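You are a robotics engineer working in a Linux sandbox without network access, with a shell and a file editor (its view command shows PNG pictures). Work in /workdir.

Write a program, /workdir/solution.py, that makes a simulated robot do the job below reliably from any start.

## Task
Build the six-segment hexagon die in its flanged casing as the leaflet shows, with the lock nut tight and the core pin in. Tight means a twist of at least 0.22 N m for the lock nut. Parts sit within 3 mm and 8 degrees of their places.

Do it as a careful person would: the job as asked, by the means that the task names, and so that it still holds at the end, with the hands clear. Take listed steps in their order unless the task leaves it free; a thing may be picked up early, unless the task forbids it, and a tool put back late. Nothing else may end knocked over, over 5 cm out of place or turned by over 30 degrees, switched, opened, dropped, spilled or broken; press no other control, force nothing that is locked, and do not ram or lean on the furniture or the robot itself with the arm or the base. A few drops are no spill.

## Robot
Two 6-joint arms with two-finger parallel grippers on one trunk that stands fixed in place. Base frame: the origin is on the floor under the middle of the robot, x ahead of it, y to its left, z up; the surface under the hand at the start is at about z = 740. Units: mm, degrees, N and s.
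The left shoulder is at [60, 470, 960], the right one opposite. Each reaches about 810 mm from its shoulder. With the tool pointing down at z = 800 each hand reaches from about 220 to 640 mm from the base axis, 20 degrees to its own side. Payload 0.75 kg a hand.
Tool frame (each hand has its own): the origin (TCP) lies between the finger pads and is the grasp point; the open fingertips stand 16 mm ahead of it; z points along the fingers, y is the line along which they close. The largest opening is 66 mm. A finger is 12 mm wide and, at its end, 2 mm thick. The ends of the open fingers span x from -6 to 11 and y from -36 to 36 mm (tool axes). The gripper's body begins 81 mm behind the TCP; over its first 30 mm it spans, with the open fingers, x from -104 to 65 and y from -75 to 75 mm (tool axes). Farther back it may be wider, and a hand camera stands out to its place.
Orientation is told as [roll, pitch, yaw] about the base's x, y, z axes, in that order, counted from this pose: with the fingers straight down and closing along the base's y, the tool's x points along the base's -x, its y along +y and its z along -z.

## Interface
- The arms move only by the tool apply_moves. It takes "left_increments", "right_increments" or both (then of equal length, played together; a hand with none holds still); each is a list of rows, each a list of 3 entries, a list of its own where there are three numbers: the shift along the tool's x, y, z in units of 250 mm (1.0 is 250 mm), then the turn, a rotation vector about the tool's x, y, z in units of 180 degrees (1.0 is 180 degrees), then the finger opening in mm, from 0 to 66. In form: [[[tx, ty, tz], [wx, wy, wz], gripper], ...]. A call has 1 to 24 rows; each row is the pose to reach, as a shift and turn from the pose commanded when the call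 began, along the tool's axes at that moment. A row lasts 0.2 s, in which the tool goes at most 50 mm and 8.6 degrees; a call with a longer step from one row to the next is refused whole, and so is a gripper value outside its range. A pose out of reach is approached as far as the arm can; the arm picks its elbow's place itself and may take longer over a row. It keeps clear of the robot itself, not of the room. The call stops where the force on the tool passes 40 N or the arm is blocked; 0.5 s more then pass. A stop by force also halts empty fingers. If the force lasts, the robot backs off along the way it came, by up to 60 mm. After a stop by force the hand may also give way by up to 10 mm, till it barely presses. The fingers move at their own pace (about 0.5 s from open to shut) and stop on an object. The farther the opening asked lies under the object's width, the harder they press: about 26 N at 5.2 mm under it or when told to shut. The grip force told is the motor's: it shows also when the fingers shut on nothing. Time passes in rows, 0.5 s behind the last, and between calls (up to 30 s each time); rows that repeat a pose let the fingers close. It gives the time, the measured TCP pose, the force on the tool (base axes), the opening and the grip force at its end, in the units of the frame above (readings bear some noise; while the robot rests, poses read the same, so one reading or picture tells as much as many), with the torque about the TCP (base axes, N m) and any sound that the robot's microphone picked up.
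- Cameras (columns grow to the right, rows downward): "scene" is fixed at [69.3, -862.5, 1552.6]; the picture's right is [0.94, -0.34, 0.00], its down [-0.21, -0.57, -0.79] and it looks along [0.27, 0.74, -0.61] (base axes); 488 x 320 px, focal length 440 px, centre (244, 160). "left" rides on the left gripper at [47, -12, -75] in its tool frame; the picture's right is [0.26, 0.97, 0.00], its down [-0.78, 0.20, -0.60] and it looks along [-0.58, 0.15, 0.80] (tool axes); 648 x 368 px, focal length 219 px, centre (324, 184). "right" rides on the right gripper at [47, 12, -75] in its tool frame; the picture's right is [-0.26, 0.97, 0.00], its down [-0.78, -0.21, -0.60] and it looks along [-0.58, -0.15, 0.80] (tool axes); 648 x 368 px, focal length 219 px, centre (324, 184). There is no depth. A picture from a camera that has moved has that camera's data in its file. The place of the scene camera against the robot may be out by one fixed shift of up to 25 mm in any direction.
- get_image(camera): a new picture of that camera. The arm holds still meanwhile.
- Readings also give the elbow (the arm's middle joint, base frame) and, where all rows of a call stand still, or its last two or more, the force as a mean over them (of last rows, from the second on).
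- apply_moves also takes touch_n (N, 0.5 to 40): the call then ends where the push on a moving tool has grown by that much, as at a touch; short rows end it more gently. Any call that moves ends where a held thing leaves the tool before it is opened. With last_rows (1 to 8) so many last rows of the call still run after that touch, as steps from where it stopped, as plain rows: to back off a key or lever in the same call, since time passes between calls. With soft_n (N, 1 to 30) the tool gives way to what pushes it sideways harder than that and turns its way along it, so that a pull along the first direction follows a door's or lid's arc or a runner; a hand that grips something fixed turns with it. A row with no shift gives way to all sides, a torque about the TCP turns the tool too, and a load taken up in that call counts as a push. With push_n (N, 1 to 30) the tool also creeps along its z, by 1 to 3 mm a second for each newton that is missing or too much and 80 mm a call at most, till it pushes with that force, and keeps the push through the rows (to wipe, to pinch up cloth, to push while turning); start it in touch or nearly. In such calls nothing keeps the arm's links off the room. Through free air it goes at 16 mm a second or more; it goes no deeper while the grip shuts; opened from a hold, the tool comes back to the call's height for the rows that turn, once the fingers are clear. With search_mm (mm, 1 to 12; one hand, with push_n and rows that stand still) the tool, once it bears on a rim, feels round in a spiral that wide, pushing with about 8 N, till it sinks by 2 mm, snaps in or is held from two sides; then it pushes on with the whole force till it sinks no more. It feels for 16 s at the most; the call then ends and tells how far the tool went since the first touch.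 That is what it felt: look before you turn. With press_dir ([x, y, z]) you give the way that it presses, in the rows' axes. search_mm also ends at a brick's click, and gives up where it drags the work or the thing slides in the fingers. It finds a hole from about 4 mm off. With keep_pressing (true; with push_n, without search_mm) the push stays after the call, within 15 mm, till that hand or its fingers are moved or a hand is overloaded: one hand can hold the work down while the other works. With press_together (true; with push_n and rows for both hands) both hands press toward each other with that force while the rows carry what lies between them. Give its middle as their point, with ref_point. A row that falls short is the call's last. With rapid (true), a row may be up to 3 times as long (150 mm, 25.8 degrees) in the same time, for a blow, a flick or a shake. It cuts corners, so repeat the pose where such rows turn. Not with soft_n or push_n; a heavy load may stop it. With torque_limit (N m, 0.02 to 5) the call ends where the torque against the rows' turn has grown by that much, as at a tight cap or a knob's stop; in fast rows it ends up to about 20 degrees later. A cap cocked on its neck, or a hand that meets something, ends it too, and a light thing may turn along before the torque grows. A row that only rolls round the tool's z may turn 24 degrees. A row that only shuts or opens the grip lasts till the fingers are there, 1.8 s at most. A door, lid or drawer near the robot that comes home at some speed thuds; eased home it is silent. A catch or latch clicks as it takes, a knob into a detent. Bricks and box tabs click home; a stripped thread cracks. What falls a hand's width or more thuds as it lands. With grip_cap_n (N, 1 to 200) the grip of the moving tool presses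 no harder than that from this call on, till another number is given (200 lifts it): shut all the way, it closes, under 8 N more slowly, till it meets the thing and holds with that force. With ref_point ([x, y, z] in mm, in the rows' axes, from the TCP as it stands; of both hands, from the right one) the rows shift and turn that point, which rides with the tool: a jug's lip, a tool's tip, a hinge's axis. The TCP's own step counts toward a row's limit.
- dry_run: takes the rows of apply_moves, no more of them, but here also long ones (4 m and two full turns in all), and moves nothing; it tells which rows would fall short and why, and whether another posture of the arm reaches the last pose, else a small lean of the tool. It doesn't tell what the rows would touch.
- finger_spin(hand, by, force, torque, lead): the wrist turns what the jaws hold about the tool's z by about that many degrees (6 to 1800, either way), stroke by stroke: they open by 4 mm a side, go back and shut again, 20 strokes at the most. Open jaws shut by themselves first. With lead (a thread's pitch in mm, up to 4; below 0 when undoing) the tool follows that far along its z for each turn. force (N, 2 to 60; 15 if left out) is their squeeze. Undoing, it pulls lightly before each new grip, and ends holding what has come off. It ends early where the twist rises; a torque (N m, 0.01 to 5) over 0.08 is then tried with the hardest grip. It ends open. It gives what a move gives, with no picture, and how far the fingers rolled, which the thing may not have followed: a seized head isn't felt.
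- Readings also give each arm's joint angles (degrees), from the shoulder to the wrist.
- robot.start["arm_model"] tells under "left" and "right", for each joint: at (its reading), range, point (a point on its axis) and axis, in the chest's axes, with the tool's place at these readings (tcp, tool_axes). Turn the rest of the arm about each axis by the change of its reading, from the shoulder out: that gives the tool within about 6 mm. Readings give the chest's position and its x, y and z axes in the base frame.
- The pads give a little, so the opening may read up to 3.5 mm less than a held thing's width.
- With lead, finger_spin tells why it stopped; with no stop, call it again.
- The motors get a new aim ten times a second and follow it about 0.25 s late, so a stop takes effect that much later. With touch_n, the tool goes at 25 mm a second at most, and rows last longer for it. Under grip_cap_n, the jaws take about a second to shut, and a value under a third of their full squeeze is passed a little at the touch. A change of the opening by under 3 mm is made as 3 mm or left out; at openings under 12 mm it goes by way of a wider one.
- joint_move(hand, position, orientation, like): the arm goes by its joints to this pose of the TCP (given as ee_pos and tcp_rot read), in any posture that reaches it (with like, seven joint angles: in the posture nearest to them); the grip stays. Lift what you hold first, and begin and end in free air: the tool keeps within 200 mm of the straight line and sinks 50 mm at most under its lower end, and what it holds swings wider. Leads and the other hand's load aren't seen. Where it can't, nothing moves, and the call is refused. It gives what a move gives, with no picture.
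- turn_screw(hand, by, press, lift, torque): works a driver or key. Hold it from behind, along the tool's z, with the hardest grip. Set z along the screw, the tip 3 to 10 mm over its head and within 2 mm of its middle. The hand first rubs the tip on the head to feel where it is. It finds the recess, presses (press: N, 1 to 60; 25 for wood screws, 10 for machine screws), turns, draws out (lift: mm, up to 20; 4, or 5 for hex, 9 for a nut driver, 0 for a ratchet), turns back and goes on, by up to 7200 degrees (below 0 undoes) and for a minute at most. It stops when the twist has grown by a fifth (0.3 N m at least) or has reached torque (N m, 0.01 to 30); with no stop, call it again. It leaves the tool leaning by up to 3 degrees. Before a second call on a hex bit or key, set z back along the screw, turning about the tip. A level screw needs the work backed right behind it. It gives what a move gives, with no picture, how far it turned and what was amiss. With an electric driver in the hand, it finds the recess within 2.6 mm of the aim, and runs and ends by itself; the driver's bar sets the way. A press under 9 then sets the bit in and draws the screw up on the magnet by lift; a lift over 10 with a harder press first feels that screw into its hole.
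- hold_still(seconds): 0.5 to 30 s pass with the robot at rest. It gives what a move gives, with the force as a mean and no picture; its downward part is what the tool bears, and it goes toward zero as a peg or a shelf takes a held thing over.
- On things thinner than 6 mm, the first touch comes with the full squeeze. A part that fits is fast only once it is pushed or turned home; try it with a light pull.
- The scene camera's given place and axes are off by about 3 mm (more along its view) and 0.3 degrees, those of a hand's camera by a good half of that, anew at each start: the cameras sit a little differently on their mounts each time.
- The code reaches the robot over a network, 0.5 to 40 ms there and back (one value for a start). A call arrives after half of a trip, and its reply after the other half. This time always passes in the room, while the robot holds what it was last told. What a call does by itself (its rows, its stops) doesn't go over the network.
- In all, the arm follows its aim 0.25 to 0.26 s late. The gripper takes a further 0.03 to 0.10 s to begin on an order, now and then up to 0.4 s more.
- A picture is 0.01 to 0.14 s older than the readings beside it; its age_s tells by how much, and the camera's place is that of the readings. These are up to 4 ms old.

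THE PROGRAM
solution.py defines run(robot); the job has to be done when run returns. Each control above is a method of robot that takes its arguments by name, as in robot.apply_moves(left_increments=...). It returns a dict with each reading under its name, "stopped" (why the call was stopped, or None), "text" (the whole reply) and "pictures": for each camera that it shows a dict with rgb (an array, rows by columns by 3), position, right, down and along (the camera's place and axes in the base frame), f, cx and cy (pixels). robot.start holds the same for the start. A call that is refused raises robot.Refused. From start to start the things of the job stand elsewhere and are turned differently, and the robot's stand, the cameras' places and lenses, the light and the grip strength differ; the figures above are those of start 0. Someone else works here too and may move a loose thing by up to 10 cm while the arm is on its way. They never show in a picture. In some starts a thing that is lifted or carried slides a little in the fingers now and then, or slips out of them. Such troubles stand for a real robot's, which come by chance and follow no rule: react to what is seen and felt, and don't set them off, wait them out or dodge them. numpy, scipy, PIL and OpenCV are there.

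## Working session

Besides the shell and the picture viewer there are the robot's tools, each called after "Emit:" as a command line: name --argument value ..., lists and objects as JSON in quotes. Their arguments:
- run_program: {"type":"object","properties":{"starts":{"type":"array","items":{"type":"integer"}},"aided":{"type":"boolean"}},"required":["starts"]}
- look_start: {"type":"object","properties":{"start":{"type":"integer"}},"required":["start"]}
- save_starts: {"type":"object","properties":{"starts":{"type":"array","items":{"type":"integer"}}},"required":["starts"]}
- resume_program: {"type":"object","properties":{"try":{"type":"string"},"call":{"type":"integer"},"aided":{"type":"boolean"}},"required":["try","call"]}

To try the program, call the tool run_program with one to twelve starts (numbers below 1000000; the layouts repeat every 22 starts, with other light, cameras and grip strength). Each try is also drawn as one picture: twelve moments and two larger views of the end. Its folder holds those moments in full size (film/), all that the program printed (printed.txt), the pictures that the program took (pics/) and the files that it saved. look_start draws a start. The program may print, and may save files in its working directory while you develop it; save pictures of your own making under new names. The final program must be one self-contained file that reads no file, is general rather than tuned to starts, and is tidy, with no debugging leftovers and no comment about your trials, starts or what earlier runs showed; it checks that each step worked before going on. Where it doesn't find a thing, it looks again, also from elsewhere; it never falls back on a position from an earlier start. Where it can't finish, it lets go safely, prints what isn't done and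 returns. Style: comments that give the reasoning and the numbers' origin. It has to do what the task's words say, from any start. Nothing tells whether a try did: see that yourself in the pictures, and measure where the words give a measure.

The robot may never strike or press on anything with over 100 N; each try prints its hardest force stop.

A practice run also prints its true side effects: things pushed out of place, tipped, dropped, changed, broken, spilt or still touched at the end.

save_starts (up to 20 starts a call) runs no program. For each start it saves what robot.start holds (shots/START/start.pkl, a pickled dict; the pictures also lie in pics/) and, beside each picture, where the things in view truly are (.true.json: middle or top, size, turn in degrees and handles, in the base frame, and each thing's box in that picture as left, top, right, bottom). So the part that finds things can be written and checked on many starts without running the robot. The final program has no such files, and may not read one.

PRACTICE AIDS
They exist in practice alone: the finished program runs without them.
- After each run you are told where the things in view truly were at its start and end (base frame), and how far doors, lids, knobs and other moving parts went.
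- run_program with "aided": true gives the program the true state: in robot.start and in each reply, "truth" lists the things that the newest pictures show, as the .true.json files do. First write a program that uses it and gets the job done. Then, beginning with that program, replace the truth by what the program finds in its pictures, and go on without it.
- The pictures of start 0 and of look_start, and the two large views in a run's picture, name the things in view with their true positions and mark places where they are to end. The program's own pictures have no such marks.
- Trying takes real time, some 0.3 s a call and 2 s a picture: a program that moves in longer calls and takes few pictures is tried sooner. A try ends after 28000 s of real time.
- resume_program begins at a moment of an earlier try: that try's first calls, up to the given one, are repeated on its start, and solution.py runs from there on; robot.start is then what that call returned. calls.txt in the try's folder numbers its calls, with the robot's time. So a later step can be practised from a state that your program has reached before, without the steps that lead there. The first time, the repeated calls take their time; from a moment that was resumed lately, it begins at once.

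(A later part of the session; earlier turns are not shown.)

```bash
cd /workdir && cat src/40_view.py src/50_scene.py src/55_search.py
```

```text
# ---------------------------------------------------------------------------- pictures

class View:
    """A hand camera's picture, and the arm's readings at that time."""

    def __init__(self, arm, picture):
        self.arm, self.q, self.opening = arm, arm.q.copy(), arm.opening
        self.wobble = np.zeros(6)       # the hand's pose beyond what the arm's errors explain
        self.f, self.centre = picture["f"], np.array([picture["cx"], picture["cy"]]) - .5
        self.take(picture["rgb"])
        self.update()
        self.cover()

    def take(self, rgb):
        self.rgb, self.size = rgb, np.array(rgb.shape[1::-1])
        # The root evens out the grain, and lets edges on dark parts count.
        self.tone = cv2.GaussianBlur(16 * np.sqrt(rgb.astype(np.float32) + 6), (0, 0), .6)

    def cover(self):
        """Marks the pixels that the fingers take up, and the picture's rim."""
        self.covered, self.marks = np.zeros(self.rgb.shape[:2], np.uint8), None
        for side in (1, -1):
            for hull in (FINGER, FINGER_ROOT):
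                pixels = self.pixels(apply(inverse(self.arm.mount), on_finger(hull, side, self.opening)))
                cv2.fillConvexPoly(self.covered, cv2.convexHull(np.rint(pixels).astype(np.int32)), 1)
        self.covered = cv2.dilate(self.covered, np.ones((5, 5), np.uint8))
        self.covered[[0, 1, 2, -3, -2, -1]] = self.covered[:, [0, 1, 2, -3, -2, -1]] = 1

    def update(self):
        self.tool = self.arm.true_pose(self.q, wobble=self.wobble)
        self.T = self.tool @ self.arm.mount

    def pixels(self, points):
        """Projects points given in the camera's frame."""
        return points[..., :2] / np.maximum(points[..., 2:], 1) * self.f + self.centre

    def at(self, pixels):
        """Index of these pixels in the picture; those outside fall on its rim, which is covered."""
        i = np.rint(np.clip(pixels, 0, self.size - 1)).astype(int)
        return i[..., 1], i[..., 0]

    def spot(self, points):
        return self.at(self.pixels(apply(inverse(self.T), points)))

    def sees(self, points, within=480):
        return (self.covered[self.spot(points)] == 0) & (norm(points - self.T[:3, 3], axis=-1) < within)

    def project_edges(self, points, tangents):
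        """Pixels, normals and lengths in the picture of edge points given in the camera's frame."""
        pixels = self.pixels(points)
        along = self.pixels(points + tangents / 2) - self.pixels(points - tangents / 2)
        length = norm(along, axis=-1) + 1e-9
        return pixels, along[..., ::-1] * [1, -1] / length[..., None], length

    def crossings(self, pixels, normals, reach):
        """Along each normal, the offsets of the picture's edges and their weights (0 to 1)."""
        offsets = np.arange(-reach - 1, reach + 1.01, .5)
        profile = 0
        for shift, share in ((-1.3, .3), (0, .4), (1.3, .3)):
            line = (pixels + shift * normals[:, ::-1] * [-1, 1])[:, None] + normals[:, None] * offsets[:, None]
            profile = profile + share * cv2.remap(self.tone, line.astype(np.float32), None, cv2.INTER_CUBIC,
                                                  borderMode=cv2.BORDER_REPLICATE)
        slope = norm(profile[:, 2:] - profile[:, :-2], axis=2)
        a, b, c = slope[:, :-2], slope[:, 1:-1], slope[:, 2:]
        peak = (b > a) & (b >= c)
        return (offsets[2:-2] + .25 * peak * (a - c) / np.minimum(a - 2 * b + c, -1e-6),
                peak * b * b / (b * b + 12 ** 2))       # grain alone gives slopes of about 4

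    def edge_marks(self):
        """For eight directions, how much more of an edge runs that way at each pixel than the other ways."""
        if self.marks is None:
            soft = cv2.GaussianBlur(self.tone, (0, 0), .7)
            dx, dy = cv2.Sobel(soft, -1, 1, 0) / 8, cv2.Sobel(soft, -1, 0, 1) / 8
            xx, xy, yy = (dx * dx).sum(2), (dx * dy).sum(2), (dy * dy).sum(2)
            turns = np.arange(8, dtype=np.float32)[:, None, None] * np.pi / 4
            across = np.maximum((xx - yy) * np.cos(turns) + 2 * xy * np.sin(turns), 0)
            marks = across / (xx + yy + 8 ** 2)
            self.marks = ((marks - .5 * marks.mean(0)) * (self.covered == 0)).astype(np.float16)
            self.near_edges = cv2.blur(marks.max(0) * (self.covered == 0), (17, 17)) > .1
        return self.marks

    def busy(self):
        """The pixels that have edges within a part's width."""
        self.edge_marks()
        return self.near_edges

    def hues(self):
        """Green over red and green over blue, as logarithms, and the logarithm of the brightness."""
        logs = np.log(cv2.GaussianBlur(self.rgb.astype(np.float32), (0, 0), 1) + 8)
        return logs[..., 1] - logs[..., 0], logs[..., 1] - logs[..., 2], logs.mean(2)

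    def mat(self):
        """The pixels of the green mat: large smooth patches of the picture's usual green."""
        red, blue, light = self.hues()
        slope = np.hypot(cv2.Sobel(light, -1, 1, 0), cv2.Sobel(light, -1, 0, 1)) / 8
        green = (red > .08) & (blue > 0) & (slope < .01) & (light > 4) & (self.covered == 0)
        if green.sum() < 1000:
            return np.zeros_like(green)
        usual = np.median(red[green]), np.median(blue[green])
        like = (np.hypot(red - usual[0], blue - usual[1]) < .6 * np.hypot(usual[0], usual[1] / 2)) & (slope < .035)
        like &= self.covered == 0
        _, labels, stats, _ = cv2.connectedComponentsWithStats(like.astype(np.uint8), connectivity=4)
        return (stats[:, cv2.CC_STAT_AREA] > 1000)[labels] & like

    def islands(self):
        """Rays (in the camera's frame) to whatever stands free on the mat, and its solid angles."""
        things = cv2.erode((~self.mat() | (self.covered > 0)).astype(np.uint8), np.ones((3, 3), np.uint8))
        count, labels, stats, middles = cv2.connectedComponentsWithStats(things)
        keep = np.setdiff1d(np.flatnonzero(stats[:, cv2.CC_STAT_AREA] > 30), np.r_[0, labels[self.covered > 0]])
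        rays = np.c_[(middles[keep] - self.centre) / self.f, np.ones(len(keep))]
        length = norm(rays, axis=1)
        return rays / length[:, None], stats[keep, cv2.CC_STAT_AREA] / self.f ** 2 / length ** 3


def ground(T, rays, height=TABLE):
    """Where a camera's rays meet a level plane."""
    rays = rays @ T[:3, :3].T
    return T[:3, 3] + rays * ((height - T[2, 3]) / np.minimum(rays[..., 2:], -.05))


def fit_mount(arm, views):
    """Finds how the camera sits on the hand, from the outline of the open fingers.

    In the median of the views the fingers stay sharp and the room behind them is wiped out.
    """
    view = copy.copy(views[0])
    view.take(np.median([v.rgb for v in views], axis=0))
    points, tangents = [], []
    for side in (1, -1):
        corners = on_finger(FINGER, side, view.opening)
        for a, b, shares in ((3, 6, (.04, .5)), (0, 4, (.04, .5)), (0, 1, (.2, .8))):
            tangents += [(corners[b] - corners[a]) / norm(corners[b] - corners[a])] * 14
            points += [corners[a] + (corners[b] - corners[a]) * f for f in np.linspace(*shares, 14)]

    def outline(x):
        T = inverse(arm.mount @ step_pose(x * [1.3, 1.3, 1.3, .1, .1, .1]))
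        return view.project_edges(apply(T, points), tangents @ T[:3, :3].T)[:2]

    x = np.zeros(6)
    for reach in (12, 7, 4, 2):
        pixels, normals = outline(x)
        offsets, strengths = view.crossings(pixels, normals, reach)
        goal = pixels + normals * offsets[np.arange(len(pixels)), strengths.argmax(1), None]
        x = least_squares(lambda x: np.r_[np.arcsinh(((outline(x)[0] - goal) * normals).sum(1) / .3) / 2, x], x).x
    arm.mount = arm.mount @ step_pose(x * [1.3, 1.3, 1.3, .1, .1, .1])
    for view in views:
        view.update()
        view.cover()


# ---------------------------------------------------------------------------- where things are

WOBBLE = np.array([.6, .6, .6, .15, .15, .15])      # of a hand's pose, from picture to picture
MISFIT = np.array([.15, .15, .15, .3, .3, .3])      # of a part's pose, however sharp the picture
ON_TABLE = np.array([4, 4, .1, .02, .02, 8])


def adjoint(T):
    """Turns a small step in the frame T into one in the frame that T is given in."""
    R, p = T[:3, :3], T[:3, 3]
    return np.block([[R, np.cross(p, R.T).T * RAD], [np.zeros((3, 3)), R]])


class Thing:
    """A part, with its pose relative to what carries it: the table (None), an arm or another part."""

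    def __init__(self, kind, local, parent=None, shape=None):
        self.kind, self.local, self.parent = kind, local, parent
        self.shape = shape or SHAPES[kind]
        self.index = None               # of its pose among the scene's unknowns

    def pose(self, view=None):
        if self.parent is None:
            return self.local
        if isinstance(self.parent, Thing):
            return self.parent.pose(view) @ self.local
        return (view.tool if view and view.arm is self.parent else self.parent.true_pose()) @ self.local

    def middle(self, view=None):
        return apply(self.pose(view), self.shape.middle)


class Scene:
    """One running estimate of the arms' errors and the parts' poses, with their joint covariance.

    A picture tells where a part's edges lie against the camera. The same parts seen from many
    postures thus tell the arms' errors too, which reach 35 mm at the fingertips.
    """

    def __init__(self, arms):
        self.arms, self.things = arms, []
        self.cov = np.diag(np.tile(ARM_SPREAD, len(arms)) ** 2)
        self.index = dict(zip(arms, np.arange(len(self.cov)).reshape(len(arms), -1)))

    def add(self, thing):
        self.things.append(thing)
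        thing.index = len(self.cov) + np.arange(6)
        self.cov = np.pad(self.cov, (0, 6))
        self.put(thing, thing.local)
        return thing

    def put(self, thing, local, parent=None, spread=ON_TABLE, frame=None):
        """Starts a thing's estimate afresh."""
        thing.local, thing.parent = local, parent
        self.cov[thing.index] = self.cov[:, thing.index] = 0
        self.loosen(thing, spread, frame)

    def loosen(self, thing, spread, frame=None):
        """Allows that the thing may have shifted by this much. The spread is along the axes of `frame`,
        a pose in the parent's frame; without one, along the parent's axes at the thing's own place."""
        A = adjoint(inverse(thing.local) @ (pose(thing.local[:3, 3]) if frame is None else frame)) * spread
        self.cov[np.ix_(thing.index, thing.index)] += A @ A.T

    def of_kind(self, kind):
        return [thing for thing in self.things if thing.kind == kind]

    def edges(self, view, thing, others=()):
        """The thing's edge points that the view should show, in the thing's frame and in the picture."""
        T = inverse(view.T) @ thing.pose(view)
        points, tangents = thing.shape.edges(inverse(T)[:3, 3])
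        seen = apply(T, points)
        pixels, normals, length = view.project_edges(seen, tangents @ T[:3, :3].T)
        i = np.flatnonzero((seen[:, 2] > 20) & (view.covered[view.at(pixels)] == 0))
        middle = apply(T, thing.shape.middle)
        for other in others:
            back = inverse(other.pose(view)) @ view.T
            aside = norm(np.cross(apply(inverse(back), other.shape.middle), middle)) / norm(middle)
            if other is not thing and len(i) and aside < other.shape.radius + thing.shape.radius:
                i = i[~other.shape.hides(apply(back, seen[i]), back[:3, 3])]
        return T, points[i], pixels[i], normals[i], length[i]

    def support(self, views, thing):
        """The share of the thing's edges that the pictures bear out, beyond what they would by chance."""
        found, total = 0, 10
        for view in views:
            if 20 < apply(inverse(view.T), thing.middle(view))[2] < 450:
                _, points, pixels, normals, length = self.edges(view, thing, self.things)
                if len(points):
                    offsets, strengths = view.crossings(pixels, normals, 2)
                    found += length @ (strengths * (np.abs(offsets) < 1.1)).max(1)
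                    total += length.sum()
        return found / total

    def adjust(self, views, things, widths=(2.5, 1.8, 1.3, 1, .7, .7)):
        """Fits the things' edges to the pictures. Each edge point is drawn to the picture's edges
        near it, within a width (in pixels) that narrows round by round."""
        n, errors = len(self.cov), len(ARM_SPREAD)
        prior = np.diag(np.r_[np.zeros(n), np.tile(WOBBLE ** -2, len(views))])
        prior[:n, :n] = np.linalg.inv(self.cov)
        total = np.zeros(len(prior))
        by_errors = [np.array([pose_step(inverse(v.tool) @ v.arm.true_pose(v.q, v.arm.errors + d, v.wobble))
                               for d in np.eye(errors) * .1]).T / .1 for v in views]
        for width in widths:
            fits = []
            for k, view in enumerate(views):
                for thing in things:
                    if isinstance(thing.parent, Arm) and thing.parent is not view.arm:
                        continue
                    if not 20 < apply(inverse(view.T), thing.middle(view))[2] < 450:
                        continue
                    T, points, pixels, normals, length = self.edges(view, thing, self.things)
                    if len(points) < 8:
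                        continue
                    M = np.zeros((6, len(prior)))       # how the unknowns move the thing against the camera
                    M[:, thing.index] = np.eye(6)
                    if isinstance(thing.parent, Thing):
                        M[:, thing.parent.index] = adjoint(inverse(thing.local))
                    if thing.parent is not view.arm:
                        by_tool = -adjoint(inverse(thing.pose(view)) @ view.tool)
                        M[:, self.index[view.arm]] = by_tool @ by_errors[k]
                        M[:, n + 6 * k:n + 6 * k + 6] = by_tool
                    outward = (normals * (pixels - view.centre)).sum(1) / view.f
                    push = np.c_[normals, -outward] * view.f / apply(T, points)[:, 2:] @ T[:3, :3]
                    J = np.c_[push, np.cross(points, push) * RAD]
                    # The size of a small part in the fingers tells little about its distance.
                    ray = np.r_[inverse(T)[:3, 3] - thing.shape.middle, 0, 0, 0] * .5 / thing.shape.radius
                    misfit = np.diag(MISFIT ** 2) + np.outer(ray, ray) * (thing.parent is view.arm)
                    # Points count as independent, and good to 0.6 px, from 3 px apart.
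                    fits.append((M, J, misfit, np.minimum(length / 3, 1) / .6 ** 2,
                                 *view.crossings(pixels, normals, np.ceil(2.5 * width + 1))))
            step = np.zeros(len(prior))
            for _ in range(4):
                H, g = prior.copy(), -prior @ total
                for M, J, misfit, share, offsets, strengths in fits:
                    pull = strengths * np.exp(-.5 * ((offsets - (J @ (M @ step))[:, None]) / width) ** 2)
                    weight = share * pull.sum(1) / (pull.sum(1) + .25)
                    goal = (pull * offsets).sum(1) / (pull.sum(1) + 1e-9)
                    h = (J.T * weight) @ J
                    soften = M.T @ np.linalg.inv(np.eye(6) + h @ misfit)
                    H += soften @ h @ M
                    g += soften @ ((J.T * weight) @ goal)
                step = np.linalg.solve(H, g)
            total += step
            for arm in self.arms:
                arm.errors = arm.errors + step[self.index[arm]]
            for thing in self.things:
                thing.local = thing.local @ step_pose(step[thing.index])
            for k, view in enumerate(views):
                view.wobble += step[n + 6 * k:n + 6 * k + 6]
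                view.update()
        for view in views:
            if np.array_equal(view.q, view.arm.q):
                view.arm.wobble = view.wobble.copy()
        self.cov = np.linalg.inv(H)[:n, :n]
        self.cov = (self.cov + self.cov.T) / 2

    def rough_out(self, views):
        """A first estimate of the arms' errors: those at which the pictures agree on where the
        islands on the mat lie. Their middles are about 14 mm above it."""
        islands = [view.islands() for view in views]
        spread = np.tile(ARM_SPREAD[:9], (len(self.arms), 1))

        def places(x):
            errors = dict(zip(self.arms, np.pad(x.reshape(spread.shape) * spread, ((0, 0), (0, len(ARM_SPREAD) - 9)))))
            return [ground(v.arm.true_pose(v.q, errors[v.arm]) @ v.arm.mount, rays, TABLE + 14)
                    for v, (rays, _) in zip(views, islands)]

        x = np.zeros(spread.size)
        for apart, within in ((75, 14), (25, 9), (0, 9), (0, 6)):
            spots, pairs = places(x), []
            distances = [norm(p - v.T[:3, 3], axis=1) for p, v in zip(spots, views)]
            sizes = [np.log(d * np.sqrt(area)) for d, (_, area) in zip(distances, islands)]
            for a in range(len(views)):
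                for b in range(a):
                    gaps = spots[a][:, None] - spots[b]
                    i, j = np.nonzero((np.abs(sizes[a][:, None] - sizes[b]) < .35) & (norm(gaps, axis=2) < apart + within)
                                      & (distances[a][:, None] < 450) & (distances[b] < 450))
                    if apart and len(i):        # keep the largest group of pairs with one gap in common
                        alike = norm(gaps[i, j][:, None] - gaps[i, j], axis=2) < within
                        best = alike[alike.sum(1).argmax()]
                        best &= best.sum() > (2 if apart > 30 else 1)
                        i, j = i[best], j[best]
                    pairs.append((a, i, b, j))

            def misses(x):
                spots = places(x)
                return np.concatenate([(spots[a][i] - spots[b][j])[:, :2].ravel() / 4 for a, i, b, j in pairs])

            # The misses are weighed robustly, the prior is not.
            x = least_squares(lambda x: np.r_[np.arcsinh(misses(x)), x], x, diff_step=None, max_nfev=15).x
        for arm, errors in zip(self.arms, x.reshape(spread.shape) * spread):
            arm.errors[:9] = errors
        for view in views:
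            view.update()


# ---------------------------------------------------------------------------- finding parts

BENCH = np.array([[200.0, -440.0], [720.0, 520.0]])     # where a part within the arms' reach can be
WANTED = {"casing": 1, "ejector": 1, "segment": 6, "ring": 1, "nut": 1, "pin": 1}
BRASS = ("ejector", "pin")
LEAFLET_WIDTH = 420.0
PIN_FOOT = 6.0                      # the pin's hole in the block ends so far above the table


# The other ways a part can rest on the table.
LYING = {
    "ejector": [pose([0, 0, 6.5], about(1, 90)) @ pose(-19 * UP)],
    "segment": [pose([0, 0, 6], about(1, 90)) @ pose(-14 * UP),
                pose([0, 0, 6.2], about(1, 90) @ about(2, 120)) @ pose(-14 * UP)],
    "pin": [pose([0, 0, 4.9], about(1, 86.8)) @ pose(-33 * UP)],
}


def standing(x, y, yaw):
    return pose([x, y, TABLE], about(2, yaw))


def match(views, shape, poses, shifts, above=0.0):
    """How well the views show the shape at each pose, moved by each shift; 0.25 and more is good.

    Only edges `above` the table count. Few visible edges lower the score.
    """
    total, count = np.zeros((2, len(poses), len(shifts)), np.float32)
    for view in views:
        middle = apply(poses[0], shape.middle) + shifts.mean(0)
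        distance = norm(middle - view.T[:3, 3])
        if distance > 480 or not view.sees(middle + np.r_[shifts[::7] - shifts.mean(0), np.eye(3) * shape.radius,
                                                           -np.eye(3) * shape.radius], 600).any():
            continue
        to_camera, marks = inverse(view.T), view.edge_marks()
        moves = (shifts @ to_camera[:3, :3].T).astype(np.float32)[:, None]
        share = min(1, (300 / distance) ** 2)
        for k, T in enumerate(poses):
            points, tangents = shape.sketch(apply(inverse(T), view.T[:3, 3] - shifts.mean(0)))
            high = apply(T, points)[:, 2] > TABLE + above - 1
            T = to_camera @ T
            points = apply(T, points[high])
            normals = view.project_edges(points + moves.mean(0), tangents[high] @ T[:3, :3].T)[1]
            way = np.rint(np.arctan2(normals[:, 1], normals[:, 0]) * 8 / np.pi).astype(int) % 8
            rows, columns = view.at(view.pixels(points.astype(np.float32) + moves))
            total[k] += share * marks[way, rows, columns].sum(1, dtype=np.float32)
            count[k] += share * (view.covered[rows, columns] == 0).sum(1)
    return total / (count + 25)


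def grid(low, high, step):
    """Shifts over a level rectangle."""
    x, y = np.meshgrid(np.arange(low[0], high[0] + 1e-6, step), np.arange(low[1], high[1] + 1e-6, step), indexing="ij")
    return np.stack([x, y, 0 * x], -1)


def turns(shape, step):
    return np.arange(0, max(shape.period, 1), step)


def sweep(views, shape, rest, low, high, above=0.0, keep=4):
    """The best matches (score, pose) of a shape, posed as `rest` on the table, within a rectangle."""
    spots = grid(low, high, 2.5)
    yaws = turns(shape, 20 if shape.radius < 20 else 10) if rest[2, 2] > .99 else np.arange(0, 360, 12)
    poses = [standing(0, 0, yaw) @ rest for yaw in yaws]
    # Only where the views show some edges is it worth trying the shape.
    middles = spots + apply(poses[0], shape.middle)[2] * UP
    busy, seen = np.zeros((2,) + spots.shape[:2])
    for view in views:
        near = view.sees(middles)
        busy += near * view.busy()[view.spot(middles)]
        seen += near
    worth = maximum_filter(busy > .5 * seen, 13 if 25 < shape.radius < 45 else 3)
    scores = np.zeros((len(poses),) + worth.shape, np.float32)
    for i in range(0, worth.shape[0], 20):
        for j in range(0, worth.shape[1], 20):
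            a, b = np.nonzero(worth[i:i + 20, j:j + 20])
            if len(a):
                scores[:, a + i, b + j] = match(views, shape, poses, spots[a + i, b + j], above)
    best = scores.max(0)
    peaks = np.argwhere((best == maximum_filter(best, 9)) & (best > .08))
    peaks = sorted(peaks.tolist(), key=lambda p: -best[p[0], p[1]])[:keep]
    return [refine(views, shape, pose(spots[i, j]) @ poses[scores[:, i, j].argmax()], 2.5, 12, above) for i, j in peaks]


def refine(views, shape, T, reach, turn, above=0.0):
    """The best match (score, pose) within `reach` and `turn` of T."""
    shifts = grid([-reach] * 2, [reach] * 2, .8 if reach < 5 else 1.25).reshape(-1, 3)
    yaws = np.arange(-turn, turn + 1, 4) if shape.period or T[2, 2] < .99 else [0]
    poses = [pose(T[:3, 3], about(2, yaw) @ T[:3, :3]) for yaw in yaws]
    scores = match(views, shape, poses, shifts, above)
    k, i = np.unravel_index(scores.argmax(), scores.shape)
    return scores[k, i], pose(shifts[i]) @ poses[k]


def find_mat(views):
    """The green mat's outline, and the pose of the leaflet's lower edge (x points behind it):
    a line with green before it and none behind."""
    spots = grid((180, -440), (800, 560), 4) + TABLE * UP
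    green, seen = np.zeros((2,) + spots.shape[:2])
    for view in views:
        near = view.sees(spots, 600)
        green += near * view.mat()[view.spot(spots)]
        seen += near
    green = (green / np.maximum(seen, 1)).astype(np.float32)
    _, labels, stats, _ = cv2.connectedComponentsWithStats((green > .5).astype(np.uint8))
    if len(stats) < 2:
        raise Trouble("the mat is not in sight")
    mat = ConvexHull(spots[labels == 1 + stats[1:, cv2.CC_STAT_AREA].argmax()][:, :2]).equations
    along = np.arange(-LEAFLET_WIDTH / 2, LEAFLET_WIDTH / 2, 6)
    middles, best = grid((590, -200), (750, 330), 4).reshape(-1, 3), (-np.inf, None)
    for yaw in range(-20, 21):
        score = 0
        for ahead, weight in ((-6, 1), (6, -1), (20, -1)):
            line = middles[:, None] + np.c_[0 * along + ahead, along, 0 * along] @ about(2, yaw).T
            cells = ((line - spots[0, 0])[..., 1::-1] / 4).astype(np.float32)
            score = score + weight * cv2.remap(green, cells, None, cv2.INTER_LINEAR).mean(1)
        best = max(best, (score.max(), standing(*middles[score.argmax(), :2], yaw)), key=lambda b: b[0])
    return mat, best[1]


def on_mat(mat, points):
    """How far inside the mat's outline these points lie."""
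    return -(points[..., :2] @ mat[:, :2].T + mat[:, 2]).max(-1)


def leaflet_gap(leaflet, points):
    """How far these points stay clear of the leaflet, which leans back by 35 degrees."""
    x, y, z = apply(inverse(leaflet), points).T
    return np.maximum(z * np.sin(35 * RAD) - x * np.cos(35 * RAD), np.abs(y) - LEAFLET_WIDTH / 2 - 10)


def brassiness(views, shape, T):
    """The share of a shape's upper body that shows yellow or brown."""
    top = shape.hull[shape.hull[:, 2] == shape.height].mean(0)
    points = apply(T, top - np.linspace(1, 11, 6)[:, None] * UP + np.array([[2, 0, 0], [0, 2, 0], [-2, 0, 0], [0, -2, 0]])[:, None])
    votes = [np.zeros(1)]
    for view in views:
        colours = np.log(view.rgb[view.spot(points)][view.sees(points, 400)] + 8.0)
        votes.append((colours[:, 0] - colours[:, 2] > .4) & (colours[:, 0] > colours[:, 1]))
    return np.concatenate(votes).mean()
```

```bash
cd /workdir && cat src/60_grips.py src/70_bench.py
```

```text
# ---------------------------------------------------------------------------- grips

def box(x, y, z):
    return np.array([[a, b, c] for a in x for b in y for c in z], float)


PAD = np.array([3.5, 0, 12])        # the point of the tool frame that the fingertips close on
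# The gripper's body as the other hand's camera shows it: the fingers' rail, the camera, and a bracket.
BODY = [box((-22, 32), (-76, 76), (-81, -130)),
        np.array([[x, y, z] for x, z in ((30, -81), (47, -72), (66, -84), (66, -120), (30, -120)) for y in (-30, 30)], float),
        box((-105, -20), (-28, 28), (-100, -150))]
# For each part: the directions that the fingers may close along, the width there, the height of the
# hold for carrying and for building, and the most that the tool may lean in building. Ejector and
# segment are built in held so high that the fingers stay above what is in the casing already.
HOLDS = {
    "casing": (range(0, 180, 15), 50, 29, 29, 0),
    "ejector": (range(0, 180, 60), 13, 26, 31, 20),
    "segment": ([0], 12, 19, 25.3, 10),
    "ring": (range(0, 180, 15), 49, 9.5, 9.5, 10),
    "nut": (range(0, 180, 15), 58, 17, 17, 0),
    "pin": ([0], 12, 59.5, 59.5, 50),
}
WEIGHTS = {"casing": 9, "ejector": .4, "segment": .7, "ring": .7, "nut": 2.5, "pin": .3}     # N, from their volumes


def lies(T):
    return bool(abs(T[2, 2]) < .7)


class Grip:
    """A way to hold a part: the tool's pose in the part's frame, and the width between the pads."""

    def __init__(self, point, closing, lean, width, cost, pad=PAD):
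        R = tool_axes(closing + 90, lean)
        self.tool, self.width, self.lean = pose(point - R @ pad, R), width, lean
        self.opening, self.cost = min(round(width) + 16, 66), cost


def grips(thing, to_build):
    """All grips on a part as it rests. A leaning tool reaches farther, and stands a lying part up."""
    directions, width, low, high, most = HOLDS[thing.kind]
    T, found = thing.pose(), []
    if lies(T):
        return lying_grips(thing) if thing.kind == "pin" or not to_build else []
    if thing.kind == "pin":
        directions = range(0, 180, 10)
    point = (high if to_build else low) * UP
    for lean in range(-most, most + 1, 5) if to_build else range(-60, 61, 5):
        for flip in (0, 180):
            # The nut must be on the axis that the wrist rolls about.
            pad, cost = PAD * [thing.kind != "nut", 1, 1], abs(lean) / 12
            found += [Grip(point, closing + flip, lean, width, cost, pad) for closing in directions]
            if thing.kind == "segment" and not to_build:        # by one flank and the edge across from it
                found += [Grip(point + [1.4, 2.65 * side, 0], 60 * side + flip, lean, 18.4, cost + .5) for side in (1, -1)]
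    return found


def lying_grips(thing):
    """Level pinches across a lying part near its top end, with the fingertips down at the table."""
    T, found = thing.pose(), []
    up = T[2, :3]
    across = np.cross(up, UP) / norm(np.cross(up, UP))
    spans = thing.shape.hull @ across
    for flip in (0, 180):
        for lean in np.r_[35:56:5, -55:-34:5]:
            grip = Grip((thing.shape.height - 9) * UP + across * (spans.max() + spans.min()) / 2,
                        heading(across) + flip, lean, np.ptp(spans), (lean < 0) + abs(abs(lean) - 48) / 15)
            if (T @ grip.tool)[2, 2] < 0:
                grip.tool[:3, 3] += up * (TABLE + .8 - apply(T @ grip.tool, FINGER)[:, 2].min())
                found.append(grip)
    return found


def gripper(opening):
    """The gripper's convex pieces, as corners in the tool frame; the fingers come last."""
    return BODY + [on_finger(hull, side, opening) for hull in (FINGER_ROOT, FINGER) for side in (1, -1)]


@functools.lru_cache
def gripper_faces(opening):
    return [ConvexHull(piece).equations for piece in gripper(opening)]


# ---------------------------------------------------------------------------- looking round

# Where the left hand takes the first pictures (x, y, z, yaw, lean); the right one mirrors it.
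# The postures differ a lot, since that is what shows the arm's errors.
SURVEY = [(290, 230, 950, 0, -5), (390, 220, 950, 0, 0), (490, 170, 940, 0, 12), (520, 300, 910, 10, 20),
          (540, 110, 900, -20, 35), (440, 260, 930, 80, 0), (420, 150, 930, -80, 0), (380, 50, 920, -70, 8),
          (330, 60, 900, -20, 5)]
TALLEST = 72.0                      # the standing core pin; the kits beside the mat are no taller
SURE, SEEN = .66, .45               # shares of a part's edges that must show: from afar, and from close by


class Bench:
    """The work place as the robot knows it: looking, searching and getting about."""

    def __init__(self, robot):
        self.robot = robot
        self.arms = [Arm(robot, "left"), Arm(robot, "right")]
        self.scene = Scene(self.arms)
        self.mat = self.leaflet = self.last_seen = None
        self.busy = set(self.arms)      # the arms that are not parked
        self.mirages = []               # what looked like a part from afar and was none

    def look(self, arm):
        return View(arm, self.robot.get_image(camera=arm.name)["pictures"][arm.name])

    # -- getting about

    def tops(self, a, b, within):
        """Height of the tallest thing near the line from a to b."""
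        top, line = TABLE, (b - a)[:2]
        if any(p[2] < TABLE + 120 and on_mat(self.mat, p) < -10 for p in (a, b)):
            top += TALLEST
        for thing in self.scene.things:
            if not isinstance(thing.parent, Arm):
                p = (thing.middle() - a)[:2]
                if norm(p - line * np.clip(p @ line / (line @ line + 1e-9), 0, 1)) < within + thing.shape.radius:
                    top = max(top, apply(thing.pose(), thing.shape.hull)[:, 2].max())
        return top

    def over(self, arm, T, top):
        """T, raised till the hand and what it holds clear this height, and drawn in to be in reach."""
        points = np.concatenate(gripper(arm.grip) + [apply(t.local, t.shape.hull) for t in [arm.held] if t])
        lift = max(top + 16 - apply(T, points)[:, 2].min(), 0)
        inward = (arm.shoulder - T[:3, 3]) * [1, 1, 0]
        for back in range(0, 120, 6):
            high = pose(lift * UP + back * inward / norm(inward)) @ T
            if arm.joints_for(high, 8) is not None:
                return high
        raise Trouble("out of the %s arm's reach" % arm.name)

    def travel(self, arm, T):
        """Up, across and down to T, with the other arm out of the way."""
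        for other in self.busy - {arm}:
            self.park(other)
        self.busy.add(arm)
        now = arm.true_pose()
        top = self.tops(now[:3, 3], T[:3, 3], 75)
        for extra in range(0, 121, 15):     # as low as the gripper's body allows all along the way
            stops = [self.over(arm, P, top + extra) for P in (now, T)]
            way = [arm.true_pose(q) for q in arm.line(*map(arm.joints_for, stops))]
            if all(self.clearance(P, arm.grip, arm.held) > 12 for P in way):
                break
        for stop in stops + [T]:
            if norm(arm.miss(stop)) > (1 if stop is T else 6):
                arm.move(stop, 120 if arm.held else 200)

    def park(self, arm):
        """The hand waits high up at its own side."""
        if arm.true_pose()[2, 3] < TABLE + 120:
            arm.move(self.over(arm, arm.true_pose(), TABLE + 90))
        arm.move(pose([260, arm.side * 430, 1000], tool_axes(0)))
        self.busy.discard(arm)

    def clearance(self, T, opening, but):
        """The gap between the gripper at T and the table, the leaflet and all things `but` one.
        The fingertips may come right down to the table."""
        pieces = [apply(T, piece) for piece in gripper(opening)]
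        body = np.concatenate(pieces[:-2])
        gap = body[:, 2].min() - TABLE if pieces[-1][:, 2].min() > TABLE else 0
        if self.leaflet is not None:
            gap = min(gap, leaflet_gap(self.leaflet, np.concatenate(pieces)).min() - 5)
            off_mat = body[on_mat(self.mat, body) < -40]
            gap = min(gap, off_mat[:, 2].min(initial=np.inf) - TABLE - TALLEST + 10)
        points = [apply(inverse(T) @ t.pose(), t.shape.points[::4]) for t in self.scene.things
                  if t is not but and not isinstance(t.parent, Arm) and norm(t.middle() - T[:3, 3]) < 260]
        for faces in gripper_faces(opening) if points and gap > 0 else []:
            gap = min(gap, (np.concatenate(points) @ faces[:, :3].T + faces[:, 3]).max(1).min())
        return gap

    # -- looking

    def survey(self, shift=0):
        views = []
        for arm in self.arms:
            for x, y, z, yaw, lean in SURVEY:
                self.travel(arm, pose([x - shift, arm.side * (y + shift), z], tool_axes(arm.side * (yaw + shift), lean)))
                if arm.grip < 66:
                    arm.fingers(66)
                views.append(self.look(arm))
        return views

    def get_bearings(self):
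        """Takes the first pictures; finds the cameras' mounts, the arms' errors and the parts."""
        for arm in self.arms:
            arm.resync()
            self.park(arm)
        views = self.survey()
        for arm in self.arms:
            fit_mount(arm, [view for view in views if view.arm is arm])
        self.scene.rough_out(views)
        self.mat, self.leaflet = find_mat(views)
        # The plainest finds settle the arms' errors. The rest are then easier to see.
        for score, kind, T in self.candidates(views, *BENCH, lying=False):
            if score > .3 and on_mat(self.mat, T[:3, 3]) > 5 and self.is_news(kind, T):
                self.scene.add(Thing(kind, T))
        self.scene.adjust(views, self.scene.things)
        self.scene.things = [thing for thing in self.scene.things if self.scene.support(views, thing) > SURE]
        self.mat, self.leaflet = find_mat(views)
        self.take_stock(views)

    def missing(self):
        return [kind for kind, count in WANTED.items() if len(self.scene.of_kind(kind)) < count]

    def is_news(self, kind, T):
        """Whether such a part is missing, and there is room for it at T."""
        shape = SHAPES[kind]
        middle = apply(T, shape.middle)
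        taken = any(norm((thing.middle() - middle)[:2]) < .45 * (thing.shape.radius + shape.radius)
                    for thing in self.scene.things
                    if not isinstance(thing.parent, Arm) and (kind, thing.kind) != ("pin", "block"))
        known = any(kind == other and norm(middle - place) < 8 for other, place in self.mirages)
        return kind in self.missing() and not taken and not known and leaflet_gap(self.leaflet, T[None, :3, 3])[0] > 5

    def candidates(self, views, low, high, lying=True):
        """Matches (score, kind, pose) for the missing parts within a rectangle, the best first."""
        found = []
        for kind in self.missing():
            shape, lift = SHAPES[kind], PIN_FOOT * (kind == "pin")
            for rest in [pose(lift * UP)] + LYING.get(kind, []) * lying:
                hidden = SHAPES["block"].height if lift and rest[2, 2] > .99 else 0
                for score, T in sweep(views, shape, rest, low, high, hidden, WANTED[kind] + 5):
                    # Brass in the shade may look dark, but steel never looks yellow.
                    brass = brassiness(views, shape, T) > .4
                    found.append((score - .08 * (brass != (kind in BRASS)) * (1 + brass), kind, T))
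        return sorted(found, key=lambda find: -find[0])

    def take_stock(self, views, low=BENCH[0], high=BENCH[1]):
        """Finds the missing parts: near the given place first, then anywhere, from ever new viewpoints."""
        for shift in (0, 25, -15, None):
            for score, kind, T in self.candidates(views, low, high)[:14]:
                if score > .17 and self.is_news(kind, T):
                    self.inspect(views, self.scene.add(Thing(kind, T)))
            for pin in self.scene.of_kind("pin"):
                if pin.parent is None and pin.local[2, 2] > .99 and not self.scene.of_kind("block"):
                    self.find_block(views, pin)
            if not self.missing():
                return
            if shift is not None:
                views, (low, high) = self.survey(shift), BENCH
        raise Trouble("can't find the " + " and the ".join(self.missing()))

    def find_block(self, views, pin):
        """The block is only in the way. The pin stands 21 mm off its middle."""
        shape, foot = SHAPES["block"], pin.local[:3, 3] * [1, 1, 0] + TABLE * UP
        poses = [pose(foot, about(2, yaw)) @ pose([-21, 0, 0]) for yaw in range(0, 360, 3)]
        scores = match(views, shape, poses, grid((-2, -2), (2, 2), 1).reshape(-1, 3)).max(1)
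        self.scene.adjust(views, [self.scene.add(Thing("block", poses[scores.argmax()]))])

    def inspect(self, views, thing):
        """Keeps a find if these pictures leave no doubt, or else a closer look bears it out."""
        self.scene.adjust(views, [thing])
        support = self.scene.support(views, thing)
        if support < SURE:
            close = self.look_at(thing.middle(), 75, (0, 50)) if support > .3 else []
            if not (close and self.confirm(close, thing)):
                self.scene.things.remove(thing)
                self.mirages.append((thing.kind, thing.middle()))

    def look_at(self, point, distance, sides):
        """Pictures of a point from about this far before the fingers, from several sides."""
        views = []
        arm = min(self.arms, key=lambda arm: norm(point - arm.shoulder) + 40 * (arm not in self.busy))
        for side in sides:
            for lean in range(0, 61, 10):
                outward = heading(point - arm.shoulder)
                R = about(2, outward) @ about(1, -lean) @ about(2, -side * arm.side * np.sign(outward * arm.side + .1)) @ DOWN
                T = pose(point + 20 * UP - distance * R[:, 2], R)
                if arm.joints_for(T, 15) is not None and self.clearance(T, 66, None) > 12:
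                    self.travel(arm, T)
                    if arm.grip < 66:
                        arm.fingers(66)
                    views.append(self.look(arm))
                    break
        return views

    def confirm(self, views, thing):
        """Fits a thing on the table, and its neighbours, to close pictures. False if it isn't there."""
        hidden = SHAPES["block"].height if thing.kind == "pin" and thing.local[2, 2] > .99 else 0
        _, T = refine(views, thing.shape, thing.pose(), 9, 16, hidden)
        if norm(apply(T, thing.shape.hull) - apply(thing.pose(), thing.shape.hull), axis=1).max() > 3:
            self.scene.put(thing, T)
        else:
            self.scene.loosen(thing, [1.5, 1.5, 0, 0, 0, 3])
        near = [t for t in self.scene.things if norm(t.middle() - thing.middle()) < 160]
        self.scene.adjust(views, near)
        return self.scene.support(views, thing) > SEEN

    def forget(self, thing):
        """A part is not where it was thought to be."""
        self.last_seen = thing.middle() * [1, 1, 0] + TABLE * UP
        self.scene.things = [t for t in self.scene.things if t is not thing and (thing.kind, t.kind) != ("pin", "block")]

    def seek(self):
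        """Looks for a part that has been moved or dropped, first round the place where it was last seen."""
        self.mirages, near = [], self.last_seen
        views = self.look_at(near, 190, (0, 55, -55))
        self.scene.adjust(views, self.scene.things)
        self.take_stock(views, np.maximum(near[:2] - 140, BENCH[0]), np.minimum(near[:2] + 140, BENCH[1]))
```

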